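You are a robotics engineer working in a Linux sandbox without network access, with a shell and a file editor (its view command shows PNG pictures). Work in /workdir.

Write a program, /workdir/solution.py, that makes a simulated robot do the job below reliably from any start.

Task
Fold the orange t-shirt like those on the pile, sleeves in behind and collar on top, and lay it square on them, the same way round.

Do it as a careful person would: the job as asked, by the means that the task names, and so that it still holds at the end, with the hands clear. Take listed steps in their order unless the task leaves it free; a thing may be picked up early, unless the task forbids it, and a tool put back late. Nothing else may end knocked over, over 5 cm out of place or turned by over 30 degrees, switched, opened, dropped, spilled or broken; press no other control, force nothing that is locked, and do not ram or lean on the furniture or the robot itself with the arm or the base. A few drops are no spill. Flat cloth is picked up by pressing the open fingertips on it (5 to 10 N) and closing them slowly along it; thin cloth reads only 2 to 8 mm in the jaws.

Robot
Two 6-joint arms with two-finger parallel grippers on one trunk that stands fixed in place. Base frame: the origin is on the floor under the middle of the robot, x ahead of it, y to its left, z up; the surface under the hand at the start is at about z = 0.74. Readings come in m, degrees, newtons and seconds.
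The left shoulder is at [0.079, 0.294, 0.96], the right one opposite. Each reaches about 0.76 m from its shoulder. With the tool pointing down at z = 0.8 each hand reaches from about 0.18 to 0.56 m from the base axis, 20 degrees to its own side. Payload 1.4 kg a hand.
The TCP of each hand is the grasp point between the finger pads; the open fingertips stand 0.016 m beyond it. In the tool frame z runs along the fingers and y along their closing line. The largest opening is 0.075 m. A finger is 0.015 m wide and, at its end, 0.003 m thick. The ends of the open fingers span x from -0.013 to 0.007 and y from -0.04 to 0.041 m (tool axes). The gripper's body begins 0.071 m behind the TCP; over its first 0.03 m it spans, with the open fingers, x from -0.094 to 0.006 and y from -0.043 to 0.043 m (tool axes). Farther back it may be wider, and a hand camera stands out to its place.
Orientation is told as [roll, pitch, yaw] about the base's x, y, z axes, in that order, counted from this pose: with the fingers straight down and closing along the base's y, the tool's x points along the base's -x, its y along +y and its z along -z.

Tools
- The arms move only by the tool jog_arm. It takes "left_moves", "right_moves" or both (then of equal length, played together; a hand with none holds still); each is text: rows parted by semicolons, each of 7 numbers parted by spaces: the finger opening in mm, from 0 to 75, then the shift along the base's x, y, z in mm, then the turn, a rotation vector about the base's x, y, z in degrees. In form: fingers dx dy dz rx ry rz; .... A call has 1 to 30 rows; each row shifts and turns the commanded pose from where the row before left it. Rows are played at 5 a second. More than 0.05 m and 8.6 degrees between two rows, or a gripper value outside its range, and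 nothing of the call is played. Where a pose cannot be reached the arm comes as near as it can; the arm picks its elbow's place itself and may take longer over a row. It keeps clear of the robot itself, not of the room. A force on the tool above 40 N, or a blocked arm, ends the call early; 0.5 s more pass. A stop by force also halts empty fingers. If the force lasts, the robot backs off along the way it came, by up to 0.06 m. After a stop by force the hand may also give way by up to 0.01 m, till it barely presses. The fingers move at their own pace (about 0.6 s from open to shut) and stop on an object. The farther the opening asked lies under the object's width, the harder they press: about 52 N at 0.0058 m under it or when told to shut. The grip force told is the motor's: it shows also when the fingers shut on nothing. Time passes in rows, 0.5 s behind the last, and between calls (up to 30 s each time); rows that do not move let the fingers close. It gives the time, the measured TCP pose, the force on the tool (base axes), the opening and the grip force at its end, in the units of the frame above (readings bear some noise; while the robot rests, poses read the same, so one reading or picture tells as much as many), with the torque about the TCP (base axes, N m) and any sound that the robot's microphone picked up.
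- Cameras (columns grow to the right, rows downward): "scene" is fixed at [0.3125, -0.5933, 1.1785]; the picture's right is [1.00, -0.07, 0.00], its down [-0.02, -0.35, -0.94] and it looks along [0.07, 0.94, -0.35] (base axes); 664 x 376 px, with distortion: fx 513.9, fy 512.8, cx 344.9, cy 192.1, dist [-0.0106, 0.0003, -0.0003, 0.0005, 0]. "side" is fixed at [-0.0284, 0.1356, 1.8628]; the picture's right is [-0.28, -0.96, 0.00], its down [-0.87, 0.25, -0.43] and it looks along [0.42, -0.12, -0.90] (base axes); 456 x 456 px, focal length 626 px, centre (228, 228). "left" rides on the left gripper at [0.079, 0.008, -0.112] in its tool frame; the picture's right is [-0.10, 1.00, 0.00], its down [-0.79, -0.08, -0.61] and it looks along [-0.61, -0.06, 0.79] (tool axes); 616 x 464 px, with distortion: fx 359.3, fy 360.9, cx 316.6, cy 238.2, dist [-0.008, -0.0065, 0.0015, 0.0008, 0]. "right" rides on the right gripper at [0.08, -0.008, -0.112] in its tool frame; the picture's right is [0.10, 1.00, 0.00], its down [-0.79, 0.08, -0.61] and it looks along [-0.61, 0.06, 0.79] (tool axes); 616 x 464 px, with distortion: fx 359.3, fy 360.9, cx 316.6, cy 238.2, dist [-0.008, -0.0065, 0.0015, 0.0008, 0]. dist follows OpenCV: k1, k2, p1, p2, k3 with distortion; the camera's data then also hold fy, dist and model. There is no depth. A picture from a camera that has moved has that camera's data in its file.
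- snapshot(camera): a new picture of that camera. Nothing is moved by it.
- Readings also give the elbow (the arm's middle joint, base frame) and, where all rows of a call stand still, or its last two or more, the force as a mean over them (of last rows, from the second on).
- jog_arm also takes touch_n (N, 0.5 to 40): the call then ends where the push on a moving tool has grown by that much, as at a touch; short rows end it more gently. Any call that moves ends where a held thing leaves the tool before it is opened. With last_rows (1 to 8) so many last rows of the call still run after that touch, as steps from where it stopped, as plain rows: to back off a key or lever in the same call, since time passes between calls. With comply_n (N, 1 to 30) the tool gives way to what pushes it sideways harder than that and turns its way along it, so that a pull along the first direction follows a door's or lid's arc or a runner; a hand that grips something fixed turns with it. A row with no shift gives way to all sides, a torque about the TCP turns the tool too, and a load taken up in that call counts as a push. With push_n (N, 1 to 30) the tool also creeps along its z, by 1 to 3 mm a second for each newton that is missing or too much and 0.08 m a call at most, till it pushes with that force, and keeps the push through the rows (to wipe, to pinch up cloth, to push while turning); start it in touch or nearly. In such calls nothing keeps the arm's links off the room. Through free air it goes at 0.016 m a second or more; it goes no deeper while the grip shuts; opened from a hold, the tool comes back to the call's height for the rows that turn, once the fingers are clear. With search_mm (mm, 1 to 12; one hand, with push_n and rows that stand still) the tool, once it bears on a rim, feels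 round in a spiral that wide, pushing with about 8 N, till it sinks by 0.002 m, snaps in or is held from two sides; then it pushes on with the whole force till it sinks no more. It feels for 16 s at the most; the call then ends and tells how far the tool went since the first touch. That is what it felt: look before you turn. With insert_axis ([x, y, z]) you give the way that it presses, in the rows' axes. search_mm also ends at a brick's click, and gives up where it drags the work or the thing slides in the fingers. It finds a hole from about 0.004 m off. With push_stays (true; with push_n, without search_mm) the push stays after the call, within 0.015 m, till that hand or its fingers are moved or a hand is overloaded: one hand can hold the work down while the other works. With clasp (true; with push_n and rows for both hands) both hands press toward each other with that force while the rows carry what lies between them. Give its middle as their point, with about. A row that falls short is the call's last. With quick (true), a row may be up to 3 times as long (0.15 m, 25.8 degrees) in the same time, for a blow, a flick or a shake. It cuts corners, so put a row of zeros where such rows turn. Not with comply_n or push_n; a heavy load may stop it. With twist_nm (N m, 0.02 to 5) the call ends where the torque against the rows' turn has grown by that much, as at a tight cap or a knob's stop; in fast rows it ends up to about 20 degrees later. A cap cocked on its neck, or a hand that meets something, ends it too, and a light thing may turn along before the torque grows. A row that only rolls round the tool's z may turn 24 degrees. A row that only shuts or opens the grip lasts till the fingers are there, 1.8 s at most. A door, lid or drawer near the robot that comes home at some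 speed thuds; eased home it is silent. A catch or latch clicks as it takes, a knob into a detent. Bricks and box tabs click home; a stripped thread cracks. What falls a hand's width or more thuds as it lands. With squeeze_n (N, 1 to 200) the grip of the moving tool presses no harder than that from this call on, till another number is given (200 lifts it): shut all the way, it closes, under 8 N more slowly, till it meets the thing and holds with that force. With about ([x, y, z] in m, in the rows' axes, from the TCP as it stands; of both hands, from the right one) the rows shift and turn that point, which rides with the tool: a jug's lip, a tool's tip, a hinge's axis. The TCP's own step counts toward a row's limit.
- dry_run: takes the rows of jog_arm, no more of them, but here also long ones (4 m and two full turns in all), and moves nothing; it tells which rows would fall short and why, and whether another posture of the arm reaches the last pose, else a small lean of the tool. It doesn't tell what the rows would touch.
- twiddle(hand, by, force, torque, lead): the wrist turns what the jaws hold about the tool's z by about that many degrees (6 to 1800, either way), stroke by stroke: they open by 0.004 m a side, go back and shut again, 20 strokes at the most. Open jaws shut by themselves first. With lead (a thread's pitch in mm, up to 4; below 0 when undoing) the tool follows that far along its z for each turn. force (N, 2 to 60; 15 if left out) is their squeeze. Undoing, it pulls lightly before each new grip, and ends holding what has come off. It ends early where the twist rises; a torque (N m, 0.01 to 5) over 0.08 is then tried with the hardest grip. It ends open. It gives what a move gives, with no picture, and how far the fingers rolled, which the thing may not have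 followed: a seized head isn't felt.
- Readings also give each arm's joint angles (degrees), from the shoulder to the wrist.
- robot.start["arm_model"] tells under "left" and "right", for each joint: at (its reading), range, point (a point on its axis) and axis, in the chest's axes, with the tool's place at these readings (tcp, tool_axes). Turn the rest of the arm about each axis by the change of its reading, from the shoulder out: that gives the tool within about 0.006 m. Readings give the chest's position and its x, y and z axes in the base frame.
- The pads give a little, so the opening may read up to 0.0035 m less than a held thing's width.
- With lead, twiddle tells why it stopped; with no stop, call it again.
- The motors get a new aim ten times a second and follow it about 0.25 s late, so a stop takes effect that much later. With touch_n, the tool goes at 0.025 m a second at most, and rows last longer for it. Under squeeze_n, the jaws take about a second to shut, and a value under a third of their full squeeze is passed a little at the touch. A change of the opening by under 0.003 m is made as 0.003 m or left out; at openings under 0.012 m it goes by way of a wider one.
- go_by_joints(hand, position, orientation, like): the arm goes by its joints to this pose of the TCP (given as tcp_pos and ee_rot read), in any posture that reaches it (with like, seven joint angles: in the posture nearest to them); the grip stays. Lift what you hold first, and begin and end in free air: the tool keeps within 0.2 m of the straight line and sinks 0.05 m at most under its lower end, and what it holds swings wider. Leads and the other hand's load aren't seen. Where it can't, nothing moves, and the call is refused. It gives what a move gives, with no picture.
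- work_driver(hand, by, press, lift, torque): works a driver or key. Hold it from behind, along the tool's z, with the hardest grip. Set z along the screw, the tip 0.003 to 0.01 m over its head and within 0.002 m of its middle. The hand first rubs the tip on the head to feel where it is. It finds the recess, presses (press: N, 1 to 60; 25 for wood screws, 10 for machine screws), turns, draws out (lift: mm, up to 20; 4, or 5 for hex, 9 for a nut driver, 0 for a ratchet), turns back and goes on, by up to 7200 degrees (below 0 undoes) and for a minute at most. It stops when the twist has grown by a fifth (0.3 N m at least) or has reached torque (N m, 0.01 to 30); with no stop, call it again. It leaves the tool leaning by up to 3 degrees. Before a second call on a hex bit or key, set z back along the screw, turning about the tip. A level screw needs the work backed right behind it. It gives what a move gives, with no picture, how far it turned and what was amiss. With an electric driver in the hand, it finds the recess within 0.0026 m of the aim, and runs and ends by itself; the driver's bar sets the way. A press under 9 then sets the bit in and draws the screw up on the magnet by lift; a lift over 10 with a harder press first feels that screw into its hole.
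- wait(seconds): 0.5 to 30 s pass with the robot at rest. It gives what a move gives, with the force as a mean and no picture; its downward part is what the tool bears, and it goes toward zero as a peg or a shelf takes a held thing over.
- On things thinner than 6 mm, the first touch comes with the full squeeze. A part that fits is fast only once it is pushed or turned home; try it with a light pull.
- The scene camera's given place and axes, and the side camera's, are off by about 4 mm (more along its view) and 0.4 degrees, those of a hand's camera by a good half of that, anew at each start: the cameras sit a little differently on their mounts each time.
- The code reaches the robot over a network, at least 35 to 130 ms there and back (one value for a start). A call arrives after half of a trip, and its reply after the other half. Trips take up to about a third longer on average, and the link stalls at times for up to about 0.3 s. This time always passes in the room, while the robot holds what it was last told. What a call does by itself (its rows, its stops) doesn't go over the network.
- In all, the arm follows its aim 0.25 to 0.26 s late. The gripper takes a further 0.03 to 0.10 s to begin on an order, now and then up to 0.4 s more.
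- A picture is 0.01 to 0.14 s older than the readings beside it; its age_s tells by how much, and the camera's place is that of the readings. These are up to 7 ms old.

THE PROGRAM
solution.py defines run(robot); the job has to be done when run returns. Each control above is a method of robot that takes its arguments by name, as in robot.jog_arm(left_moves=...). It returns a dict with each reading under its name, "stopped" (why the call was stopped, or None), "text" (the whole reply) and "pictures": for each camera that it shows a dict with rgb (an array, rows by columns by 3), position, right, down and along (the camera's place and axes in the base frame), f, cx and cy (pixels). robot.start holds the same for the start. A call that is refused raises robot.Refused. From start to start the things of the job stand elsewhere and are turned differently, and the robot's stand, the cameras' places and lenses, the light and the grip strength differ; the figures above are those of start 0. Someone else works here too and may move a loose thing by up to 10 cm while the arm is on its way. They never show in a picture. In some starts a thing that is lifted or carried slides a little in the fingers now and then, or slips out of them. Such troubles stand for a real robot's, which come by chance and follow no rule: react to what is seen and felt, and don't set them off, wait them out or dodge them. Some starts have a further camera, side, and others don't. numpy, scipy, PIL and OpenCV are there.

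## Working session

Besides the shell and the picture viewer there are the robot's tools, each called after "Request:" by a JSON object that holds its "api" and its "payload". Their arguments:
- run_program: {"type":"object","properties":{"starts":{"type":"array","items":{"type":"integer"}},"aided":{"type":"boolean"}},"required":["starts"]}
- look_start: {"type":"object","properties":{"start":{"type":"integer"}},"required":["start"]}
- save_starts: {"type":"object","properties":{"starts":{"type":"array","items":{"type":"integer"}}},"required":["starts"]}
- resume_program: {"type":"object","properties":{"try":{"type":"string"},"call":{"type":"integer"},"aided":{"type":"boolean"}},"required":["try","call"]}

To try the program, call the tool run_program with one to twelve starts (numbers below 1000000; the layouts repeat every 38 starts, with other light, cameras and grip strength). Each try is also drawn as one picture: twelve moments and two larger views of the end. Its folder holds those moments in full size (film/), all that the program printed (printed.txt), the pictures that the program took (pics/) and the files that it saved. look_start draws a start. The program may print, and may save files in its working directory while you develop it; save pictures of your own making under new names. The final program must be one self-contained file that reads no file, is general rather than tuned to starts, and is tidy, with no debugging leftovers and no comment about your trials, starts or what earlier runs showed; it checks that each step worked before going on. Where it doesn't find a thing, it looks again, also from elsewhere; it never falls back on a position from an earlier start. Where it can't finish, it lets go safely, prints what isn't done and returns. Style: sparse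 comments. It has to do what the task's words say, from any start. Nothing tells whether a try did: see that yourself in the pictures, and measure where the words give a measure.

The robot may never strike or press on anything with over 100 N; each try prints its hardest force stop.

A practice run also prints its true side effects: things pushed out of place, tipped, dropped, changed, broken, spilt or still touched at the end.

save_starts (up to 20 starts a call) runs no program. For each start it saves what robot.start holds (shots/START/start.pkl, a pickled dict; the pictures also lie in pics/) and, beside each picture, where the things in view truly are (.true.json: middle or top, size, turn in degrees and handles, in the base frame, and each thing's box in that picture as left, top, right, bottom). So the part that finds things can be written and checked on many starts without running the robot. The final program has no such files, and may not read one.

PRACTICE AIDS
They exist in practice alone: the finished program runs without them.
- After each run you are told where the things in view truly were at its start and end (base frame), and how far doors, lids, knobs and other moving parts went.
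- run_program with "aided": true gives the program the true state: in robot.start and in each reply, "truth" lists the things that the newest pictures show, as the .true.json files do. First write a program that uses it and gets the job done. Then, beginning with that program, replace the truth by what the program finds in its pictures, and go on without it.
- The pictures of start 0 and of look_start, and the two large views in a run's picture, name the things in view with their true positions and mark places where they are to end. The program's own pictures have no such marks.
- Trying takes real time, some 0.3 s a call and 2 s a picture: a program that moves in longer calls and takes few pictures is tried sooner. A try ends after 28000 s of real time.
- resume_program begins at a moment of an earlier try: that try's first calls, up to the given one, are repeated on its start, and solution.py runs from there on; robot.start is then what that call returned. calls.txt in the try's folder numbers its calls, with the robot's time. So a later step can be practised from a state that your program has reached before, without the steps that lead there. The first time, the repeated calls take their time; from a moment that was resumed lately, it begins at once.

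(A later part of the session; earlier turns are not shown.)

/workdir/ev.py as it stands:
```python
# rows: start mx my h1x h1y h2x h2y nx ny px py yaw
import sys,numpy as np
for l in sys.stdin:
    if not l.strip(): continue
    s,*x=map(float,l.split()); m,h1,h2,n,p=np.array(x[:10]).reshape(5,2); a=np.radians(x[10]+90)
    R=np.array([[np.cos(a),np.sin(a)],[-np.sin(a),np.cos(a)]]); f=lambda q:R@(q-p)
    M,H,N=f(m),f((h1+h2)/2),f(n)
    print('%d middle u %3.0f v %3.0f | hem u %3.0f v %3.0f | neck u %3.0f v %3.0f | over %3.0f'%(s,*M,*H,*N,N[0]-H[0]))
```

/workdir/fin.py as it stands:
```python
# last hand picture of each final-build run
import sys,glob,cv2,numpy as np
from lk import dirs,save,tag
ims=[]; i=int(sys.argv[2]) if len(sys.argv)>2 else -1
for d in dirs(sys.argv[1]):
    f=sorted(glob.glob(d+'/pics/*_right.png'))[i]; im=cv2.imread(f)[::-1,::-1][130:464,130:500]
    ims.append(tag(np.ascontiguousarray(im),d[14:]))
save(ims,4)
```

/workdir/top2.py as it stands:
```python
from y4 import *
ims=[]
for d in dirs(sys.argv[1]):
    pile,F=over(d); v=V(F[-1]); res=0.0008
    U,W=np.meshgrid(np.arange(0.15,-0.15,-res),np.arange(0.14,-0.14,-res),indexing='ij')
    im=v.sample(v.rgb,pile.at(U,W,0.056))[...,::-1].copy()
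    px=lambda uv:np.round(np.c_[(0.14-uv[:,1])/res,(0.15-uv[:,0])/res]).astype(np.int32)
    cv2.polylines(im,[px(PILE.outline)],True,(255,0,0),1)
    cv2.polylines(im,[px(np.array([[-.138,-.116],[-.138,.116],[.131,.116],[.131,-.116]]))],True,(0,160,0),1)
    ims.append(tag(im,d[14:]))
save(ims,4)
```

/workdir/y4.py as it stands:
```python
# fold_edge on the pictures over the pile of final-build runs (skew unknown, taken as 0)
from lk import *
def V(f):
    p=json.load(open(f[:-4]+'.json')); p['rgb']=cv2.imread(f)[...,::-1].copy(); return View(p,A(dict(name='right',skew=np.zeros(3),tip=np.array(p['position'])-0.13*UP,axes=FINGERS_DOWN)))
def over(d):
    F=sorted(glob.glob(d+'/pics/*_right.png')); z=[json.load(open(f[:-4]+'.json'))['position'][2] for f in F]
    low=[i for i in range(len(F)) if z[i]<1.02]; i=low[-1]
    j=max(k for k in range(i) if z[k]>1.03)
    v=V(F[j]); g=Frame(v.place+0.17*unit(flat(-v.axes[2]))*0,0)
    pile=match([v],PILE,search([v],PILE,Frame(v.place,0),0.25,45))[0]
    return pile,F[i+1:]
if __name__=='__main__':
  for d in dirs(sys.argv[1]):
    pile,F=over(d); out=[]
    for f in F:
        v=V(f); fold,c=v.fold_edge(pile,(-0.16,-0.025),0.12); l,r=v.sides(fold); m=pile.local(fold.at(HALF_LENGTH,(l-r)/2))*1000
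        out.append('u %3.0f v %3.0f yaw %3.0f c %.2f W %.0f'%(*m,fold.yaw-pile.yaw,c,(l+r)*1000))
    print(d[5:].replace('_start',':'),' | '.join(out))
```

```bash
cd /workdir && sed -n 421,800p solution.py
```

```text
    def holds(self, least=0.0007):
        return least < self.reading.opening < 0.016

    def radius(self, point):
        return np.linalg.norm(flat(point - self.base), axis=-1)

    def bearing(self, point):
        return heading_of(point - self.base)

    def joints(self, tip, axes):
        """The five outer joints' angles for a pose, and how much the arm could still stretch."""
        wrist, fingers = tip + axes @ self.to_wrist, axes[:, 2]
        outward = unit(flat(wrist - self.base))
        across = np.cross(UP, outward)
        link = unit(fingers - across * (fingers @ across))
        knuckle = wrist - self.links[2] * link
        span = np.array([(knuckle - self.base) @ outward, knuckle[2]]) - self.shoulder
        upper, fore, length = *self.links[:2], np.linalg.norm(span)
        lift = np.arctan2(*span) - np.arccos(np.clip((upper**2 + length**2 - fore**2) / (2 * upper * length), -1, 1))
        elbow = np.arccos(np.clip((length**2 - upper**2 - fore**2) / (2 * upper * fore), -1, 1))
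        pitch = np.arctan2(link @ outward, link[2]) % (2 * np.pi) - lift - elbow
        level = np.cross(np.cross(link, across), fingers)
        level *= np.sign(level @ across)
        roll = np.arctan2(np.cross(level, axes[:, 1]) @ fingers, level @ axes[:, 1])
        return np.degrees([lift, elbow, pitch, np.arcsin(fingers @ across), roll]), upper + fore - length

    def cramped(self, reading):
        """Whether the hand's camera would meet the arm's base, which is taken for a cone."""
        camera = reading.tip + reading.axes @ CAMERA
        return self.radius(camera) + 0.3 * (camera[2] - TABLE) < CAMERA_ROOM

    def reaches(self, pose):
        reading = self.told(pose)
        angles, stretch = self.joints(reading.tip, reading.axes)
        free = np.abs(angles - self.ranges.mean(1)) < np.ptp(self.ranges, axis=1) / 2 - 4
        clear = max(pose.tip[2] - TABLE, 0) + pose.axes[2] @ CAMERA > 0.028
        return stretch > 0.017 and free.all() and clear and not self.cramped(reading)

    def pose(self, tip, axes, opening, about=None):
        """A pose within reach: leaned (about an axis, if that will do), and falling short if need be."""
        outward = toward(self.bearing(tip))
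        if self.cramped(self.told(Pose(tip, axes, opening))):
            outward, about = -outward, None
        level = np.cross(outward, UP)
        for short in np.arange(0, 0.2, 0.004):
            for axis in ([] if about is None or short else [about * np.copysign(1, about @ level)]) + [level]:
                for angle in np.arange(0, 56, 1.5):
                    pose = Pose(tip - short * outward, turn(axis, angle) @ axes, opening)
                    if self.reaches(pose):
                        return pose
        return Pose(tip, axes, opening)

    def sink(self, point):
        """How far under a surface the fingertips have to be sent to press with about 7 N."""
        return np.clip(0.14 * self.radius(point) ** 2, 0.006, 0.0224)

    def row(self, command):
        last, self.command = self.command, command
        shift = command.tip - last.tip - (command.axes - last.axes) @ FINGERTIPS
        swing = Rotation.from_matrix(command.axes @ last.axes.T).as_rotvec(degrees=True)
        return ' '.join(f'{value:.3f}' for value in (np.clip(command.opening * 1000, 0, 75), *shift * 1000, *swing))


def between(first, second, share):
    return Pose(first.tip + (second.tip - first.tip) * share, blend(first.axes, second.axes, share),
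                first.opening + (second.opening - first.opening) * share)


def rows_between(first, second, step):
    angle = np.degrees(Rotation.from_matrix(second.axes @ first.axes.T).magnitude())
    return max(1, int(np.ceil(max(np.linalg.norm(second.tip - first.tip) / step, angle / 8))))


class Rig:
    """Both arms and the cameras."""

    def __init__(self, robot):
        self.robot = robot
        self.arms = self.right, self.left = Arm('right', -1, robot.start), Arm('left', 1, robot.start)
        self.fixed_cameras = [name for name in robot.start['pictures'] if name not in ('left', 'right')]

    def play(self, paths, step=0.045):
        """Lead arms through lists of poses, in step. False if the robot stopped short."""
        rows = {arm: [arm.command] for arm in paths}
        for poses in zip(*(map(arm.told, path) for arm, path in paths.items())):
            count = max(rows_between(rows[arm][-1], pose, step) for arm, pose in zip(paths, poses))
            for arm, pose in zip(paths, poses):
                rows[arm] += [between(rows[arm][-1], pose, share) for share in shares(count)]
        for first in range(1, max(map(len, rows.values())), 30):
            reply = self.robot.jog_arm(**{f'{arm.name}_moves': '; '.join(map(arm.row, rows[arm][first:first + 30]))
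                                          for arm in paths})
            for arm in self.arms:
                arm.read(reply)
            if reply['stopped']:
                for arm in paths:
                    arm.command = arm.reading._replace(opening=arm.command.opening)
                return False
            # A row that falls short ends the call, and the command stays that far short of it.
            missed = re.findall(r'(left|right) hand out of reach.*?row (\d+).*?short by ([\d.]+) m', reply['text'])
            if missed:
                row, short = first + int(missed[0][1]) - 1, {name: float(length) for name, _, length in missed}
                for arm in paths:
                    before, target = rows[arm][row - 1:row + 1]
                    share = short.get(arm.name, 0) / max(np.linalg.norm(target.tip - before.tip), 1e-3)
                    arm.command = between(target, before, min(share, 1))
                return False
        return True

    def go(self, poses, step=0.045):
        return self.play({arm: [pose, pose] for arm, pose in poses.items()}, step)

    def travel(self, poses, height=0.09):
        """Go to poses through free air, at a height at least, and never turning the wrist the long way."""
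        paths = {}
        for arm, pose in poses.items():
            start, end = (p._replace(tip=raised(p.tip, max(p.tip[2] - TABLE, height))) for p in (arm.aim, pose))
            middle = between(start, end, 0.5)
            if rows_between(start, end, 1) > 12:
                middle = middle._replace(axes=upright(arm.bearing(middle.tip)))
            start, middle, end = (arm.pose(*p) for p in (start, middle, end))
            paths[arm] = [start, middle, end, pose]
        if not (self.play(paths) or self.go(poses)):
            raise Trouble('an arm could not get where it had to go')

    def settle(self, tips, tolerance=0.002):
        """Work the fingertips to their places, in x and y, against the joints' friction."""
        for gain in (1, 0.8, 0.6, 0.5):
            errors = {arm: flat(tip - arm.tip) for arm, tip in tips.items()}
            poses = {arm: [arm.aim._replace(tip=arm.aim.tip + gain * error.clip(-0.02, 0.02))]
                     for arm, error in errors.items() if np.linalg.norm(error) > tolerance}
            if not poses or not self.play(poses, 0.012):
                break

    def look(self, arm):
        reply = self.robot.snapshot(camera=arm.name)
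        return View(reply['pictures'][arm.name], arm)

    def look_round(self):
        return [View(self.robot.snapshot(camera=name)['pictures'][name]) for name in self.fixed_cameras]

    def park(self, *arms):
        self.travel({arm: arm.pose(np.array([0.32, arm.side * 0.36, TABLE + 0.19]), upright(-arm.side * 30), 0)
                     for arm in arms})

    def make_room(self, arm):
        self.park(self.left if arm is self.right else self.right)

    def survey(self, middle):
        """Both hands' views of the table round a point, from its left and its right."""
        above, aside = raised(middle, 0.19), np.array([0.05, 0.22, 0])
        self.travel({arm: arm.pose(above + arm.side * aside, upright(-arm.side * 82), 0) for arm in self.arms})
        return [self.look(arm) for arm in self.arms]

    def overlook(self, point, heading, height):
        """The right hand's view from above a point."""
        self.travel({self.right: self.right.pose(raised(point, height), upright(heading), 0.075)}, 0.12)
        return self.look(self.right)


def across(arm, point, out):
    """Upright tool axes that close along a direction, with the wrist turned least."""
    bearing = arm.bearing(point)
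    return upright(bearing + wrapped(heading_of(out) + 90 - bearing, 180))


def pinch(rig, arm, edge, out, grip, pile, axes=None, inset=np.zeros(3)):
    """Pinch up the cloth at a corner: one finger pins it, the other lands beside it and sweeps the edge up.

    Gives the point held, or None if the corner isn't there or can't be got hold of.
    An edge on the pile has no outline to look for, and gets one try only, since a miss pushes the pile.
    """
    axes = across(arm, edge, out) if axes is None else axes
    sought = unit(out - unit(inset)) if inset.any() else out
    level = edge[2] - TABLE
    tries = [(0, 0, 0.001)] if level > 0.01 else [(0, 0, 0.0017), (-3, 0.003, 0.0013), (3, 0.006, 0.001)]
    for tilt, deeper, firm in tries:
        span = grip.depth + deeper + grip.gap
        to_middle = inset + out * (grip.gap - span / 2)
        sink, spare = arm.sink(edge + to_middle), 0.006 * toward(arm.bearing(edge))

        def hover():
            low = arm.pose(edge + to_middle + spare - sink * UP, pointed(axes, -out, grip.tilt + tilt), 0, out)
            tip, leaned, _ = arm.pose(raised(low.tip, level + 0.05), low.axes, 0, out)
            return Pose(tip - spare, leaned, span / np.linalg.norm(flat(leaned[:, 1])))

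        rig.travel({arm: hover()}, level + 0.05)
        if level < 0.01:
            seen = rig.look(arm).corner(edge, sought, grip.thickness, pile)
            if seen is None:
                return None
            edge = seen
        middle, leaned, opening = hover()
        rise = abs(leaned[2, 1]) * opening / 2
        rig.go({arm: Pose(raised(middle, level + grip.thickness + 0.007 + rise), leaned, opening)}, 0.02)
        rig.settle({arm: middle})
        # Leaning fingers would jam if they were sent straight down.
        pressed = raised(arm.aim.tip - 0.5 * sink * leaned[:, 2], level - sink)
        rig.go({arm: Pose(pressed + UP * rise, leaned, opening)}, 0.005)
        closing = np.r_[np.arange(opening - 0.004, 0.011, -0.004) / opening, 0, 0, 0, 0]
        rig.play({arm: [Pose(pressed - out * span / 2 * (1 - share) + UP * rise * share, leaned, opening * share)
                        for share in closing]})
        if arm.holds(firm):
            held = raised(middle - out * span / 2, level)
            rig.play({arm: [Pose(held, leaned, 0)]})
            return held
        rig.play({arm: [arm.aim._replace(opening=opening), Pose(raised(pressed, level + 0.02), leaned, opening)]})
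    return None


def let_go(rig, *arms):
    rig.play({arm: [arm.aim._replace(opening=0.024)] * 3 for arm in arms})
    rig.go({arm: arm.pose(arm.aim.tip + UP * 0.06, arm.aim.axes, 0.024) for arm in arms}, 0.02)


def ease_off(rig, *arms):
    """Take the load off pressing hands, so that they drag nothing along, and lift them."""
    rig.play({arm: [arm.aim._replace(tip=arm.tip), arm.pose(arm.tip + UP * 0.06, arm.aim.axes, arm.aim.opening)]
              for arm in arms}, 0.02)


def progress(arm, path):
    return np.argmin([np.linalg.norm(pose.tip - arm.tip) for pose in path])


def carry(rig, paths):
    """Carry pinched cloth. If that fails, a hand that still holds it lays it back, and False is given."""
    rig.play({arm: path + path[-1:] for arm, path in paths.items()})
    if all(arm.holds() and np.linalg.norm(path[-1].tip - arm.tip) < 0.04 for arm, path in paths.items()):
        return True
    for arm, path in paths.items():
        if arm.holds():
            rig.play({arm: path[progress(arm, path)::-1]})
    let_go(rig, *paths)
    return False


def arc(start, end, heights, count):
    """Points that take cloth over its fold, through heights that are spread evenly along the way."""
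    stages = np.linspace(0, 1, len(heights))
    return [(share, start + (end - start) * share + UP * np.interp(share, stages, heights)) for share in shares(count)]


def lay_in(rig, arm, held, end, out, axes, lean, count, release):
    """Carry a pinched corner inward over its fold, leaning the hand as it goes, and let go of it there."""
    def pose(tip, angle, opening=0):
        leaned = pointed(axes, out, angle)
        return arm.pose(tip, leaned, opening, leaned[:, 1])

    stages = np.linspace(0, 1, count + 1)
    heights = 0.38 * np.linalg.norm(end - held) * bow(stages) + release[0][1] * stages
    if carry(rig, {arm: [pose(tip, (lean + 5) * share - 5) for share, tip in arc(held, end, heights, count)]}):
        rig.play({arm: [pose(end - out * onward + UP * height, angle, opening)
                        for onward, height, angle, opening in release]})


def lay_shoulder(arm, onward, way):
    """Poses that carry a held shoulder onward, let go of it and stroke it flat, keeping off the trunk."""
    end = raised(arm.aim.tip + onward * way, 0)
    stroke = way * np.clip(end[0] - TRUNK, 0, 0.032)
    return [Pose(end + stroke * share + UP * height, arm.aim.axes, opening)
            for share, height, opening in SHOULDER_RELEASE]


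def press_spots(rig, shirt, goal):
    """Where the hands can slide the shirt from with the least cloth ahead of them or beside them to wrinkle."""
    cloth = np.array(list(product(np.arange(0.01, 0.45, 0.02), np.arange(-0.25, 0.26, 0.02))))
    cloth = cloth[outside(cloth, SHIRT.outline) < 0]
    motion = shirt.local(goal.at(*cloth.T)) - cloth

    def cost(pair):
        first, run = pair[0], pair[1] - pair[0]
        offset = cloth - first - np.outer(np.clip((cloth - first) @ run / (run @ run), 0, 1), run)
        ahead, beside = (offset * motion).sum(1), (offset * motion[:, ::-1]) @ [1, -1]
        places = [(arm, frame.at(*spot)) for arm, spot in zip(rig.arms, pair) for frame in (shirt, goal)]
        strain = sum(max(0, arm.radius(place) - 0.57, (abs(arm.bearing(place)) - 51) / 100) for arm, place in places)
        return (np.maximum(ahead, 0) + 0.5 * abs(beside)).mean() + 0.1 * strain

    spots = np.array(list(product((0.08, 0.31), (0.04, 0.12))))
    pairs = [(right, left) for right in spots * [1, -1] for left in spots
             if left[1] - right[1] > 0.1 and np.linalg.norm(left - right) > 0.2]
    return dict(zip(rig.arms, min(pairs, key=cost)))


def drag(rig, shirt, goal):
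    """Slide the flat shirt under both hands' open fingers, unless it has been moved meanwhile."""
    spots = press_spots(rig, shirt, goal)

    def pose(arm, share, height=None):
        spin = (goal.yaw - shirt.yaw) * share
        frame = Frame(shirt.at(0.2, 0) * (1 - share) + goal.at(0.2, 0) * share, shirt.yaw + spin)
        tip = frame.at(*((spots[arm] - [0.2, 0]) * (1 + 0.03 * share)))
        axes = upright(np.clip(arm.bearing(shirt.at(*spots[arm])), -25, 25) + spin)
        return arm.pose(raised(tip, -arm.sink(tip) if height is None else height), axes, 0.07, axes[:, 1])

    rig.travel({arm: pose(arm, 0, 0.06) for arm in rig.arms})
    seen, quality = match([rig.look(arm) for arm in rig.arms], SHIRT, shirt)
    if quality < 0.6 or seen.gap(shirt)[0] > 0.03:
        return
    rig.go({arm: pose(arm, 0, 0.018) for arm in rig.arms}, 0.03)
    rig.play({arm: [pose(arm, 0)] for arm in rig.arms}, 0.005)
    ends = {arm: arm.tip + pose(arm, 1).tip - arm.aim.tip for arm in rig.arms}
    if rig.play({arm: [pose(arm, share) for share in (*shares(4), 1)] for arm in rig.arms}, 0.012):
        rig.settle(ends, 0.006)
    ease_off(rig, *rig.arms)


def shove(rig, arm, start, goal, spin=0):
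    """Slide folded cloth under one hand's open fingers, and spin it on the way."""
    def pose(share, height):
        axes = upright(arm.bearing(goal) + spin * (share - 0.5))
        return arm.pose(start + (goal - start) * share + UP * height, axes, 0.075, axes[:, 1])

    count = int(max(np.linalg.norm(goal - start) / 0.012, abs(spin) / 5)) + 1
    sink = arm.sink((start + goal) / 2)
    rig.make_room(arm)
    rig.travel({arm: pose(0, 0.08)})
    rig.go({arm: pose(0, 0.03)}, 0.03)
    end = arm.tip + goal - start
    rig.play({arm: [pose(0, -sink)]}, 0.005)
    if rig.play({arm: [pose(share, -sink) for share in (*shares(count), 1)]}):
        rig.settle({arm: end}, 0.005)
    ease_off(rig, arm)


def put_down(rig, arm, axes, way):
    end = arm.aim.tip
    rig.play({arm: [arm.pose(end + way * onward + UP * height, pointed(axes, -way, lean), opening)
                    for onward, height, lean, opening in PACKET_RELEASE]})


def draw_back(rig, arm, packet, goal, pile):
    """Pull a packet on the pile by the point of its fold that both shifts and turns it to its goal.

    False if there is no room for a finger before the fold, or the fold wasn't got hold of.
    """
    shift, spin = packet.local(goal.origin), 0.6 * wrapped(goal.yaw - packet.yaw)
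    lever, gyration = HALF_LENGTH - PACKET_GRIP.depth, 0.085
    aside = (lever * shift[1] + gyration ** 2 * np.radians(spin)) / max(-shift[0], 0.008)
    edge = packet.at(-HALF_LENGTH, np.clip(aside, -0.065, 0.065), PILE_TOP)
    room = -outside(pile.local(edge[None]), PILE.outline)[0]
    if room < 0.012:
        return False
    # A finger that grazed the fold would take the upper layers only.
    held = pinch(rig, arm, edge, -packet.u, PACKET_GRIP._replace(gap=np.clip(room - 0.008, 0.008, 0.014)), pile)
    if held is None:
        return False
    pull = flat(Frame(goal.origin, packet.yaw + spin).at(*packet.local(held)) - held)
    start, axes = raised(arm.tip, PILE_TOP + 0.016), turn(UP, spin) @ across(arm, edge, -packet.u)
    end = start + pull - 0.01 * goal.u
    rig.play({arm: [arm.pose(tip, pointed(axes, goal.u, 20), 0) for tip in (start, end)]}, 0.005)
    rig.settle({arm: end}, 0.003)
    put_down(rig, arm, axes, -goal.u)
    return True


def turn_back(rig, arm, flap):
    """Sweep a shoulder that has flopped onto the chest back to the right."""
    start, way = flap.at(0, 0.035), toward(flap.yaw - 33)
    axes = upright(heading_of(way) + 90)
    path = [arm.pose(start + way * onward + UP * (PILE_TOP + height), pointed(axes, way, lean), 0)
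            for onward, height, lean in FLAP_SWEEP]
    rig.travel({arm: path[0]}, 0.12)
    rig.play({arm: path[1:]}, 0.01)


def course(arm, packet, goal):
    """The way of a hand that tows a packet by its point LEAD from the table onto the pile.

    The packet follows like a cart with its axle behind the hand, the nearer the higher the hand is.
    Gives the hand's places and headings, and where the point would come to lie if it were dropped.
    """
    first, last = (toward(frame.yaw + heading_of(LEAD)) for frame in (packet, goal))
    start, end = packet.at(*LEAD) - TRAIL * first, goal.at(*LEAD) - TRAIL * last
    share = np.linspace(0, 1, 44)

    def plan(length, *bends):
        turns = wrapped(goal.yaw - packet.yaw) * share + 100 * np.sin(np.pi * np.outer(share, range(1, 7))) @ bends
        angles = np.radians(heading_of(first) + np.r_[turns, [turns[-1]] * 6])
        ways, steps = np.c_[np.cos(angles), np.sin(angles), 0 * angles], np.r_[0, [length / 43] * 43, [0.005] * 6]
        axle, run = start + np.cumsum(ways * steps[:, None], axis=0), np.cumsum(steps)
```

Request:
{"api": "run_program", "payload": {"starts": [28524,28525,28526,28527,28529,28530,28531,28533,28534,28535,28536,28537]}}

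```text
start 28524: the program ran to its end; ended at 254 s after 146 calls; force stops 0; side effects: none; picture: runs/111_start28524/film.png
truly, at the start (base frame, m): orange t-shirt middle [0.531, -0.07, 0.742], its own corners (two of the hem, then the upper outer ends) [[0.321, -0.263, 0.742], [0.281, 0.067, 0.742], [0.615, 0.194, 0.743], [0.675, -0.307, 0.743]], the middle of its top edge [0.732, -0.046, 0.742], 100% lying open; folded orange t-shirt middle [0.447, -0.489, 0.771], turned -109.0 degrees; folded orange t-shirt middle [0.456, -0.487, 0.75], turned -111.0 degrees
truly, at the end (base frame, m): orange t-shirt middle [0.447, -0.483, 0.793], its own corners (two of the hem, then the upper outer ends) [[0.553, -0.495, 0.791], [0.535, -0.534, 0.79], [0.479, -0.467, 0.788], [0.444, -0.51, 0.801]], the middle of its top edge [0.541, -0.521, 0.788], 28% lying open; folded orange t-shirt middle [0.455, -0.492, 0.771], turned -109.0 degrees; folded orange t-shirt middle [0.464, -0.489, 0.75], turned -112.0 degrees

start 28525: the program ran to its end; ended at 260 s after 151 calls; force stops 0; side effects: none; picture: runs/111_start28525/film.png
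truly, at the start (base frame, m): orange t-shirt middle [0.478, -0.026, 0.742], its own corners (two of the hem, then the upper outer ends) [[0.264, -0.214, 0.742], [0.232, 0.117, 0.742], [0.568, 0.236, 0.743], [0.616, -0.266, 0.743]], the middle of its top edge [0.68, -0.007, 0.742], 100% lying open; folded orange t-shirt middle [0.356, -0.413, 0.771], turned -91.0 degrees; folded orange t-shirt middle [0.366, -0.411, 0.75], turned -94.0 degrees
truly, at the end (base frame, m): orange t-shirt middle [0.354, -0.408, 0.793], its own corners (two of the hem, then the upper outer ends) [[0.449, -0.398, 0.79], [0.441, -0.426, 0.79], [0.391, -0.384, 0.791], [0.371, -0.437, 0.795]], the middle of its top edge [0.46, -0.408, 0.79], 28% lying open; folded orange t-shirt middle [0.36, -0.413, 0.771], turned -92.0 degrees; folded orange t-shirt middle [0.37, -0.411, 0.75], turned -94.0 degrees

start 28526: the program ran to its end; ended at 245 s after 149 calls; force stops 0; side effects: none; picture: runs/111_start28526/film.png
truly, at the start (base frame, m): orange t-shirt middle [0.504, -0.06, 0.742], its own corners (two of the hem, then the upper outer ends) [[0.282, -0.238, 0.742], [0.264, 0.094, 0.742], [0.605, 0.199, 0.743], [0.632, -0.305, 0.743]], the middle of its top edge [0.707, -0.049, 0.742], 100% lying open; folded orange t-shirt middle [0.381, -0.429, 0.771], turned -83.0 degrees; folded orange t-shirt middle [0.393, -0.419, 0.75], turned -85.0 degrees
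truly, at the end (base frame, m): orange t-shirt middle [0.377, -0.428, 0.794], its own corners (two of the hem, then the upper outer ends) [[0.454, -0.384, 0.791], [0.459, -0.427, 0.791], [0.389, -0.402, 0.788], [0.421, -0.461, 0.794]], the middle of its top edge [0.491, -0.413, 0.783], 28% lying open; folded orange t-shirt middle [0.383, -0.429, 0.771], turned -83.0 degrees; folded orange t-shirt middle [0.395, -0.419, 0.75], turned -86.0 degrees

start 28527: the program ran to its end; ended at 251 s after 155 calls; force stops 0; side effects: none; picture: runs/111_start28527/film.png
truly, at the start (base frame, m): orange t-shirt middle [0.435, -0.018, 0.742], its own corners (two of the hem, then the upper outer ends) [[0.243, -0.228, 0.742], [0.174, 0.097, 0.742], [0.495, 0.253, 0.743], [0.599, -0.241, 0.743]], the middle of its top edge [0.633, 0.024, 0.742], 100% lying open; folded orange t-shirt middle [0.297, -0.485, 0.771], turned -86.0 degrees; folded orange t-shirt middle [0.309, -0.479, 0.75], turned -89.0 degrees
truly, at the end (base frame, m): orange t-shirt middle [0.274, -0.49, 0.794], its own corners (two of the hem, then the upper outer ends) [[0.371, -0.478, 0.791], [0.366, -0.485, 0.791], [0.295, -0.529, 0.791], [0.298, -0.527, 0.805]], the middle of its top edge [0.384, -0.489, 0.79], 26% lying open; folded orange t-shirt middle [0.297, -0.485, 0.771], turned -86.0 degrees; folded orange t-shirt middle [0.309, -0.479, 0.75], turned -89.0 degrees

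start 28529: the program ran to its end; ended at 251 s after 145 calls; force stops 0; side effects: none; picture: runs/111_start28529/film.png
truly, at the start (base frame, m): orange t-shirt middle [0.495, -0.045, 0.742], its own corners (two of the hem, then the upper outer ends) [[0.27, -0.22, 0.742], [0.258, 0.113, 0.742], [0.601, 0.212, 0.743], [0.619, -0.293, 0.743]], the middle of its top edge [0.698, -0.037, 0.742], 100% lying open; folded orange t-shirt middle [0.468, -0.444, 0.771], turned -75.0 degrees; folded orange t-shirt middle [0.478, -0.431, 0.75], turned -78.0 degrees
truly, at the end (base frame, m): orange t-shirt middle [0.462, -0.445, 0.793], its own corners (two of the hem, then the upper outer ends) [[0.565, -0.394, 0.795], [0.558, -0.427, 0.79], [0.493, -0.454, 0.79], [0.493, -0.485, 0.797]], the middle of its top edge [0.563, -0.43, 0.793], 27% lying open; folded orange t-shirt middle [0.47, -0.444, 0.771], turned -75.0 degrees; folded orange t-shirt middle [0.48, -0.431, 0.75], turned -78.0 degrees

start 28530: the program ran to its end; ended at 247 s after 148 calls; force stops 0; side effects: none; picture: runs/111_start28530/film.png
truly, at the start (base frame, m): orange t-shirt middle [0.49, 0.019, 0.742], its own corners (two of the hem, then the upper outer ends) [[0.287, -0.181, 0.742], [0.236, 0.148, 0.742], [0.565, 0.286, 0.743], [0.642, -0.213, 0.743]], the middle of its top edge [0.69, 0.05, 0.742], 100% lying open; folded orange t-shirt middle [0.462, -0.417, 0.771], turned -66.0 degrees; folded orange t-shirt middle [0.47, -0.41, 0.75], turned -69.0 degrees
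truly, at the end (base frame, m): orange t-shirt middle [0.453, -0.417, 0.794], its own corners (two of the hem, then the upper outer ends) [[0.536, -0.35, 0.793], [0.548, -0.407, 0.791], [0.456, -0.389, 0.789], [0.432, -0.414, 0.795]], the middle of its top edge [0.55, -0.373, 0.789], 27% lying open; folded orange t-shirt middle [0.463, -0.417, 0.771], turned -66.0 degrees; folded orange t-shirt middle [0.471, -0.41, 0.75], turned -69.0 degrees

start 28531: the program ran to its end; ended at 254 s after 152 calls; force stops 0; side effects: none; picture: runs/111_start28531/film.png
truly, at the start (base frame, m): orange t-shirt middle [0.503, 0.079, 0.742], its own corners (two of the hem, then the upper outer ends) [[0.295, -0.116, 0.742], [0.252, 0.214, 0.742], [0.585, 0.344, 0.743], [0.649, -0.157, 0.743]], the middle of its top edge [0.704, 0.105, 0.742], 100% lying open; folded orange t-shirt middle [0.438, -0.382, 0.771], turned -75.0 degrees; folded orange t-shirt middle [0.448, -0.369, 0.75], turned -78.0 degrees
truly, at the end (base frame, m): orange t-shirt middle [0.439, -0.379, 0.793], its own corners (two of the hem, then the upper outer ends) [[0.531, -0.338, 0.79], [0.539, -0.377, 0.79], [0.473, -0.365, 0.786], [0.452, -0.39, 0.793]], the middle of its top edge [0.54, -0.355, 0.789], 29% lying open; folded orange t-shirt middle [0.44, -0.382, 0.771], turned -75.0 degrees; folded orange t-shirt middle [0.45, -0.369, 0.75], turned -78.0 degrees

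start 28533: the program ran to its end; ended at 255 s after 155 calls; force stops 0; side effects: none; picture: runs/111_start28533/film.png
truly, at the start (base frame, m): orange t-shirt middle [0.484, -0.109, 0.742], its own corners (two of the hem, then the upper outer ends) [[0.225, -0.228, 0.742], [0.288, 0.098, 0.742], [0.645, 0.117, 0.743], [0.549, -0.379, 0.743]], the middle of its top edge [0.683, -0.148, 0.742], 100% lying open; folded orange t-shirt middle [0.428, -0.599, 0.771], turned -75.0 degrees; folded orange t-shirt middle [0.437, -0.587, 0.75], turned -77.0 degrees
truly, at the end (base frame, m): orange t-shirt middle [0.421, -0.605, 0.793], its own corners (two of the hem, then the upper outer ends) [[0.513, -0.569, 0.791], [0.508, -0.591, 0.792], [0.443, -0.571, 0.79], [0.461, -0.629, 0.797]], the middle of its top edge [0.524, -0.568, 0.791], 28% lying open; folded orange t-shirt middle [0.429, -0.6, 0.771], turned -75.0 degrees; folded orange t-shirt middle [0.438, -0.587, 0.75], turned -77.0 degrees

start 28534: the program ran to its end; ended at 254 s after 153 calls; force stops 0; side effects: none; picture: runs/111_start28534/film.png
truly, at the start (base frame, m): orange t-shirt middle [0.522, -0.023, 0.742], its own corners (two of the hem, then the upper outer ends) [[0.311, -0.215, 0.742], [0.273, 0.116, 0.742], [0.608, 0.24, 0.743], [0.664, -0.261, 0.743]], the middle of its top edge [0.724, -0.001, 0.742], 100% lying open; folded orange t-shirt middle [0.503, -0.531, 0.771], turned -56.0 degrees; folded orange t-shirt middle [0.507, -0.526, 0.75], turned -59.0 degrees
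truly, at the end (base frame, m): orange t-shirt middle [0.499, -0.536, 0.793], its own corners (two of the hem, then the upper outer ends) [[0.561, -0.477, 0.79], [0.57, -0.501, 0.79], [0.521, -0.467, 0.793], [0.56, -0.557, 0.795]], the middle of its top edge [0.598, -0.478, 0.783], 27% lying open; folded orange t-shirt middle [0.503, -0.531, 0.771], turned -56.0 degrees; folded orange t-shirt middle [0.508, -0.525, 0.75], turned -59.0 degrees

start 28535: the program ran to its end; ended at 250 s after 151 calls; force stops 0; side effects: none; picture: runs/111_start28535/film.png
truly, at the start (base frame, m): orange t-shirt middle [0.441, 0.022, 0.742], its own corners (two of the hem, then the upper outer ends) [[0.221, -0.16, 0.742], [0.199, 0.173, 0.742], [0.539, 0.281, 0.743], [0.572, -0.223, 0.743]], the middle of its top edge [0.643, 0.035, 0.742], 100% lying open; folded orange t-shirt middle [0.351, -0.38, 0.771], turned -62.0 degrees; folded orange t-shirt middle [0.357, -0.375, 0.75], turned -64.0 degrees
truly, at the end (base frame, m): orange t-shirt middle [0.341, -0.389, 0.794], its own corners (two of the hem, then the upper outer ends) [[0.421, -0.33, 0.791], [0.436, -0.363, 0.791], [0.352, -0.366, 0.787], [0.36, -0.404, 0.798]], the middle of its top edge [0.437, -0.335, 0.788], 28% lying open; folded orange t-shirt middle [0.351, -0.38, 0.771], turned -62.0 degrees; folded orange t-shirt middle [0.357, -0.375, 0.75], turned -64.0 degrees

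start 28536: the program ran to its end; ended at 247 s after 145 calls; force stops 0; side effects: none; picture: runs/111_start28536/film.png
truly, at the start (base frame, m): orange t-shirt middle [0.431, 0.014, 0.742], its own corners (two of the hem, then the upper outer ends) [[0.186, -0.131, 0.742], [0.215, 0.201, 0.742], [0.568, 0.256, 0.743], [0.523, -0.247, 0.743]], the middle of its top edge [0.633, -0.004, 0.742], 100% lying open; folded orange t-shirt middle [0.384, -0.465, 0.771], turned -92.0 degrees; folded orange t-shirt middle [0.394, -0.463, 0.75], turned -94.0 degrees
truly, at the end (base frame, m): orange t-shirt middle [0.373, -0.466, 0.793], its own corners (two of the hem, then the upper outer ends) [[0.474, -0.46, 0.791], [0.477, -0.493, 0.791], [0.376, -0.493, 0.791], [0.394, -0.492, 0.802]], the middle of its top edge [0.478, -0.467, 0.792], 27% lying open; folded orange t-shirt middle [0.385, -0.465, 0.771], turned -92.0 degrees; folded orange t-shirt middle [0.395, -0.463, 0.75], turned -94.0 degrees

start 28537: the program ran to its end; ended at 277 s after 165 calls; force stops 0; side effects: none; picture: runs/111_start28537/film.png
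truly, at the start (base frame, m): orange t-shirt middle [0.55, 0.126, 0.742], its own corners (two of the hem, then the upper outer ends) [[0.345, -0.072, 0.742], [0.297, 0.257, 0.742], [0.627, 0.392, 0.743], [0.7, -0.107, 0.743]], the middle of its top edge [0.751, 0.155, 0.742], 100% lying open; folded orange t-shirt middle [0.452, -0.298, 0.771], turned -99.0 degrees; folded orange t-shirt middle [0.462, -0.302, 0.75], turned -101.0 degrees
truly, at the end (base frame, m): orange t-shirt middle [0.454, -0.3, 0.792], its own corners (two of the hem, then the upper outer ends) [[0.56, -0.322, 0.789], [0.54, -0.355, 0.79], [0.49, -0.288, 0.791], [0.465, -0.272, 0.797]], the middle of its top edge [0.557, -0.296, 0.792], 31% lying open; folded orange t-shirt middle [0.444, -0.302, 0.771], turned -101.0 degrees; folded orange t-shirt middle [0.462, -0.303, 0.75], turned -102.0 degrees
```

```bash
cd /workdir; for d in runs/111_*; do echo "$d: $(cat $d/printed.txt)"; done; python3 ev.py <<'E'
28524 447 -483 553 -495 535 -534 541 -521 455 -492 -109
28525 354 -408 449 -398 441 -426 460 -408 360 -413 -92
28526 377 -428 454 -384 459 -427 491 -413 383 -429 -83
28527 274 -490 371 -478 366 -485 384 -489 297 -485 -86
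28529 462 -445 565 -394 558 -427 563 -430 470 -444 -75
28530 453 -417 536 -350 548 -407 550 -373 463 -417 -66
28531 439 -379 531 -338 539 -377 540 -355 440 -382 -75
28533 421 -605 513 -569 508 -591 524 -568 429 -600 -75
28534 499 -536 561 -477 570 -501 598 -478 503 -531 -56
28535 341 -389 421 -330 436 -363 437 -335 351 -380 -62
28536 373 -466 474 -460 477 -493 478 -467 385 -465 -92
28537 454 -300 560 -322 540 -355 557 -296 444 -302 -101
E
python3 top2.py 111; cp tmp/s.png tmp/s_top.png; python3 fin.py 111; python3 y4.py 111
```

```text
runs/111_start28524: 
runs/111_start28525: 
runs/111_start28526: 
runs/111_start28527: 
runs/111_start28529: 
runs/111_start28530: 
runs/111_start28531: 
runs/111_start28533: 
runs/111_start28534: 
runs/111_start28535: 
runs/111_start28536: 
runs/111_start28537: 
28524 middle u -10 v   6 | hem u  91 v   8 | neck u  91 v   1 | over  -1
28525 middle u  -6 v   5 | hem u  85 v   4 | neck u 100 v   8 | over  15
28526 middle u  -6 v   2 | hem u  76 v  14 | neck u 109 v   3 | over  33
28527 middle u -23 v  -3 | hem u  72 v  -1 | neck u  87 v -10 | over  15
28529 middle u  -8 v   1 | hem u  97 v   9 | neck u  93 v -11 | over  -4
28530 middle u  -9 v   4 | hem u  88 v   3 | neck u  97 v   5 | over  10
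28531 middle u  -0 v   3 | hem u  98 v  -1 | neck u 104 v   0 | over   5
28533 middle u  -9 v  -3 | hem u  84 v  -2 | neck u 100 v   6 | over  16
28534 middle u  -6 v  -2 | hem u  75 v  -0 | neck u 108 v  -9 | over  33
28535 middle u -13 v  -3 | hem u  84 v  -7 | neck u  97 v  -1 | over  13
28536 middle u -12 v  -1 | hem u  91 v  -8 | neck u  93 v   1 | over   2
28537 middle u   9 v   4 | hem u 111 v -16 | neck u 110 v  27 | over  -1
111:28524 u  25 v  -4 yaw  -6 c 0.32 W 192 | u  -6 v   2 yaw  -4 c 0.14 W 188
111:28525 u  46 v -11 yaw  -8 c 0.37 W 205 | u  -3 v   4 yaw  -2 c 0.16 W 201
111:28526 u  29 v -10 yaw  -2 c 0.37 W 194 | u  -8 v  -5 yaw   0 c 0.24 W 191
111:28527 u  34 v  -7 yaw  -4 c 0.36 W 192 | u -16 v   4 yaw   1 c 0.13 W 188
111:28529 u  32 v  -6 yaw  -1 c 0.37 W 182 | u  -7 v  -8 yaw  -2 c 0.26 W 188
111:28530 u  39 v  -0 yaw  -2 c 0.35 W 180 | u   3 v   4 yaw  -2 c 0.19 W 186
111:28531 u  34 v -11 yaw -10 c 0.36 W 203 | u  -0 v  -1 yaw  -0 c 0.33 W 200
111:28533 u  37 v -26 yaw -16 c 0.34 W 196 | u -14 v  -3 yaw  -2 c 0.13 W 193
111:28534 u  33 v   3 yaw   1 c 0.37 W 188 | u -14 v  -4 yaw  -0 c 0.13 W 183
111:28535 u  34 v -14 yaw  -3 c 0.37 W 196 | u  -9 v  -4 yaw  -2 c 0.18 W 190
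111:28536 u  27 v   7 yaw   4 c 0.36 W 201 | u  -8 v  -4 yaw   2 c 0.17 W 198
111:28537 u  50 v -18 yaw -18 c 0.32 W 213 | u  -3 v   2 yaw   0 c 0.29 W 213
```

View /workdir/tmp/s_top.png

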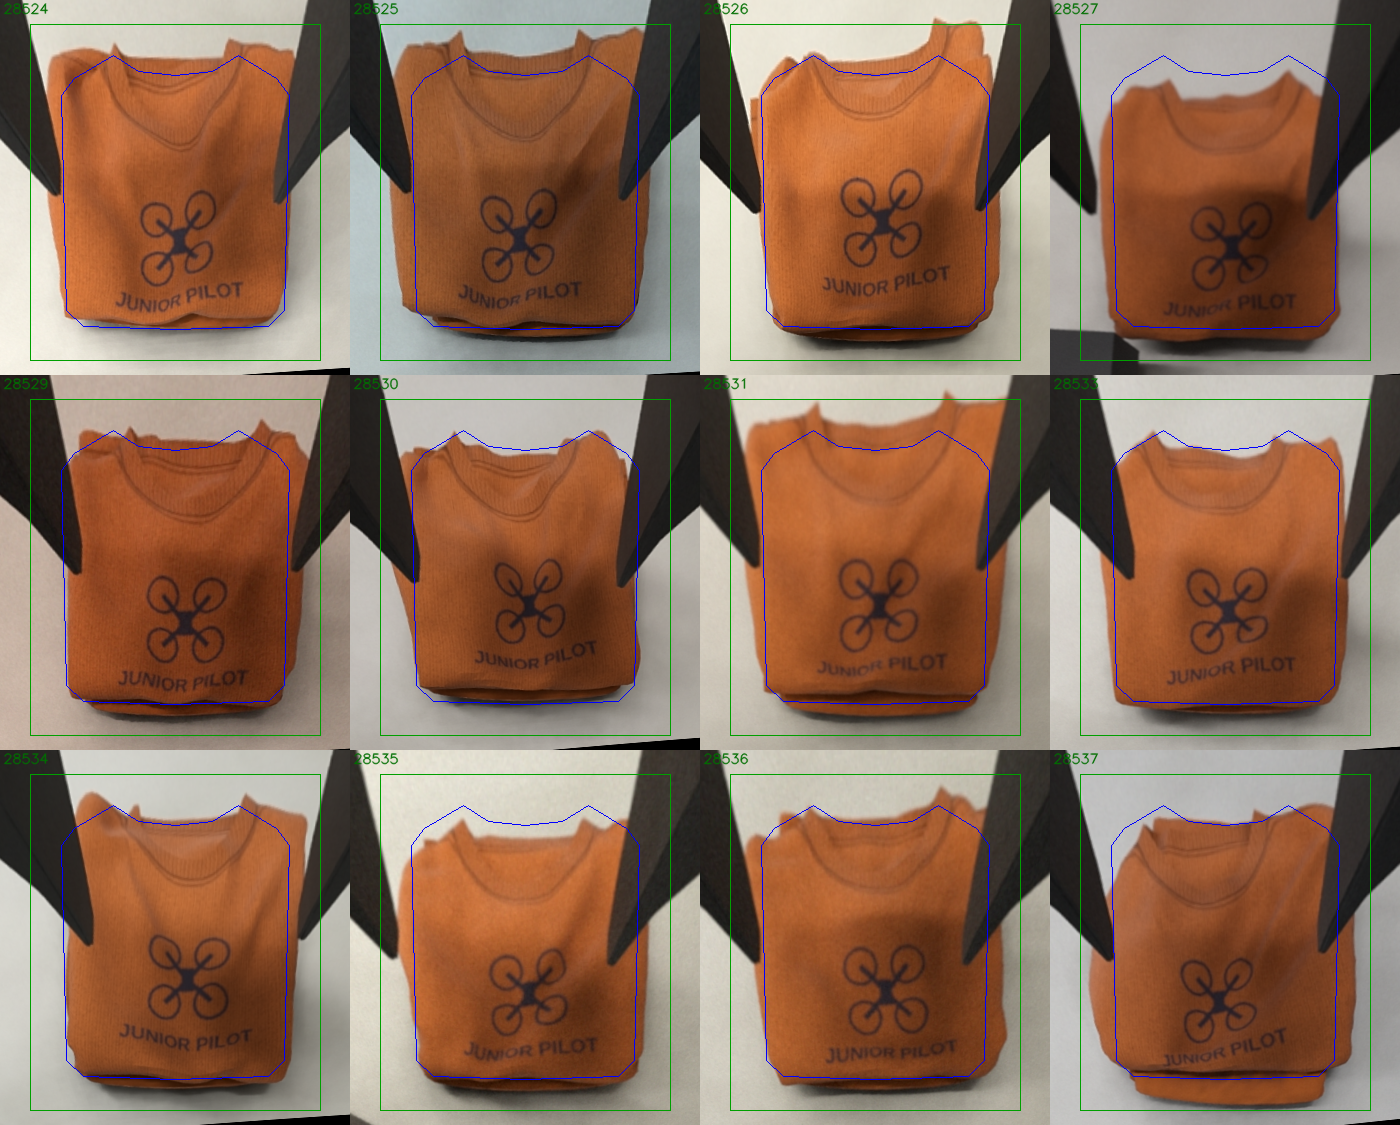

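View /workdir/tmp/s.png

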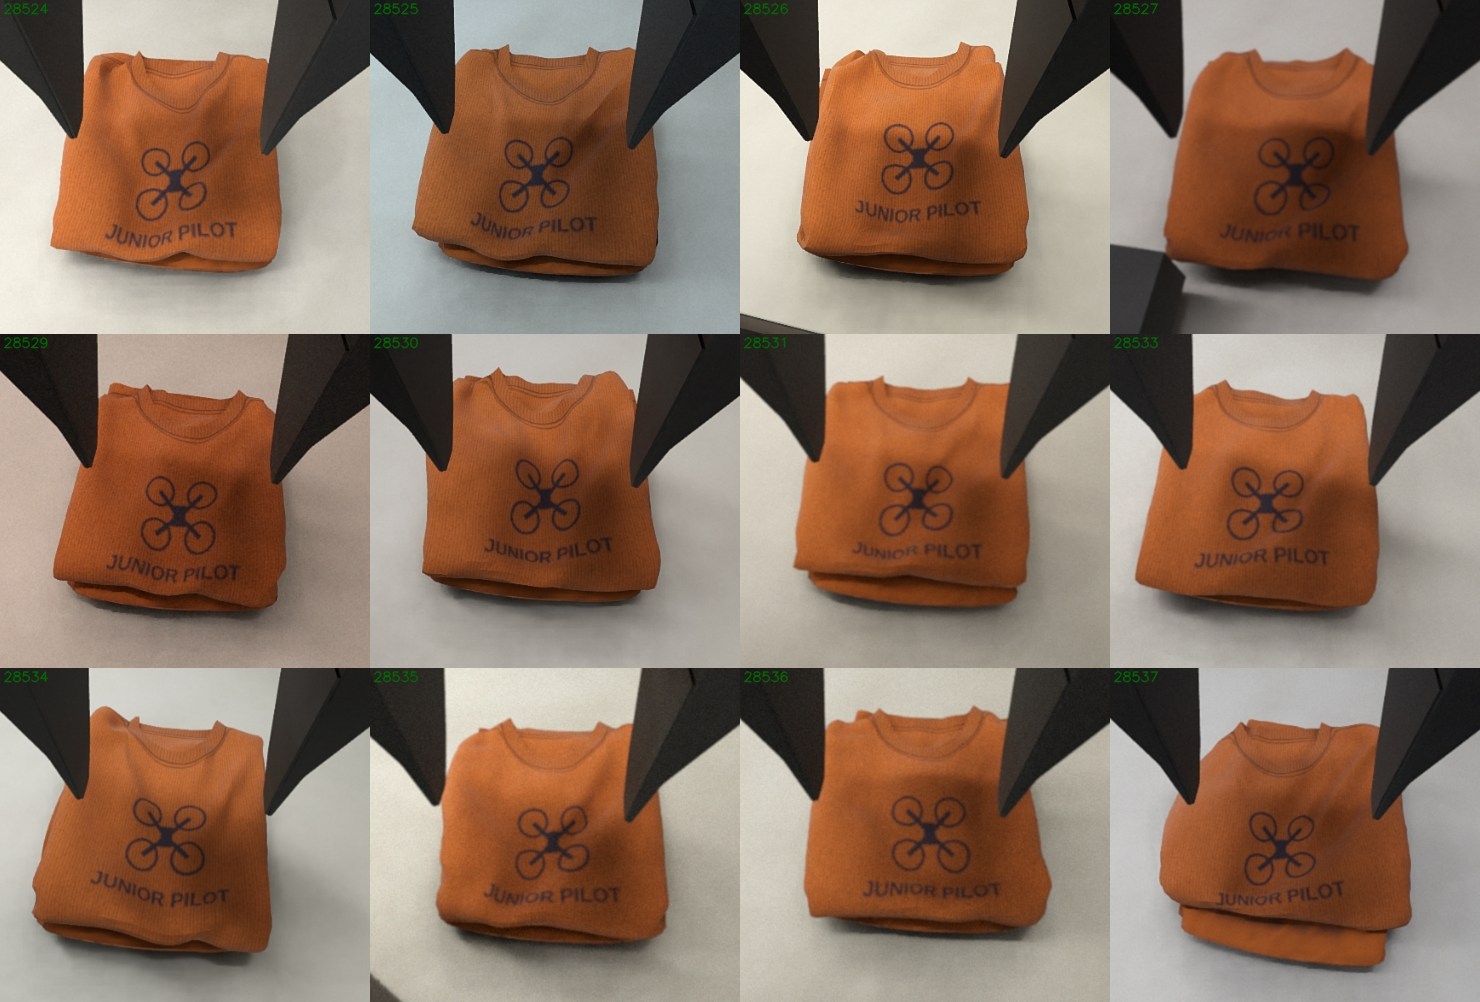

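```bash
cd /workdir && cat top2.py; ls runs/111_start28526 runs/111_start28526/film; ls runs/111_start28526/pics | tail -8; python3 - <<'E'
from PIL import Image
import glob
ims=[Image.open(f'runs/111_start{s}/film.png') for s in (28526,28531,28537,28527)]
print(ims[0].size)
E
```

```text
from y4 import *
ims=[]
for d in dirs(sys.argv[1]):
    pile,F=over(d); v=V(F[-1]); res=0.0008
    U,W=np.meshgrid(np.arange(0.15,-0.15,-res),np.arange(0.14,-0.14,-res),indexing='ij')
    im=v.sample(v.rgb,pile.at(U,W,0.056))[...,::-1].copy()
    px=lambda uv:np.round(np.c_[(0.14-uv[:,1])/res,(0.15-uv[:,0])/res]).astype(np.int32)
    cv2.polylines(im,[px(PILE.outline)],True,(255,0,0),1)
    cv2.polylines(im,[px(np.array([[-.138,-.116],[-.138,.116],[.131,.116],[.131,-.116]]))],True,(0,160,0),1)
    ims.append(tag(im,d[14:]))
save(ims,4)
runs/111_start28526:
calls.txt
film
film.png
pics
printed.txt
solution.py

runs/111_start28526/film:
00_0s.png
01_15s.png
02_34s.png
03_54s.png
04_73s.png
05_92s.png
06_103s.png
07_125s.png
08_148s.png
09_175s.png
10_214s.png
11_245s.png
150_right.json
150_right.png
152_right.json
152_right.png
165_right.json
165_right.png
178_right.json
178_right.png
(1280, 1000)
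```

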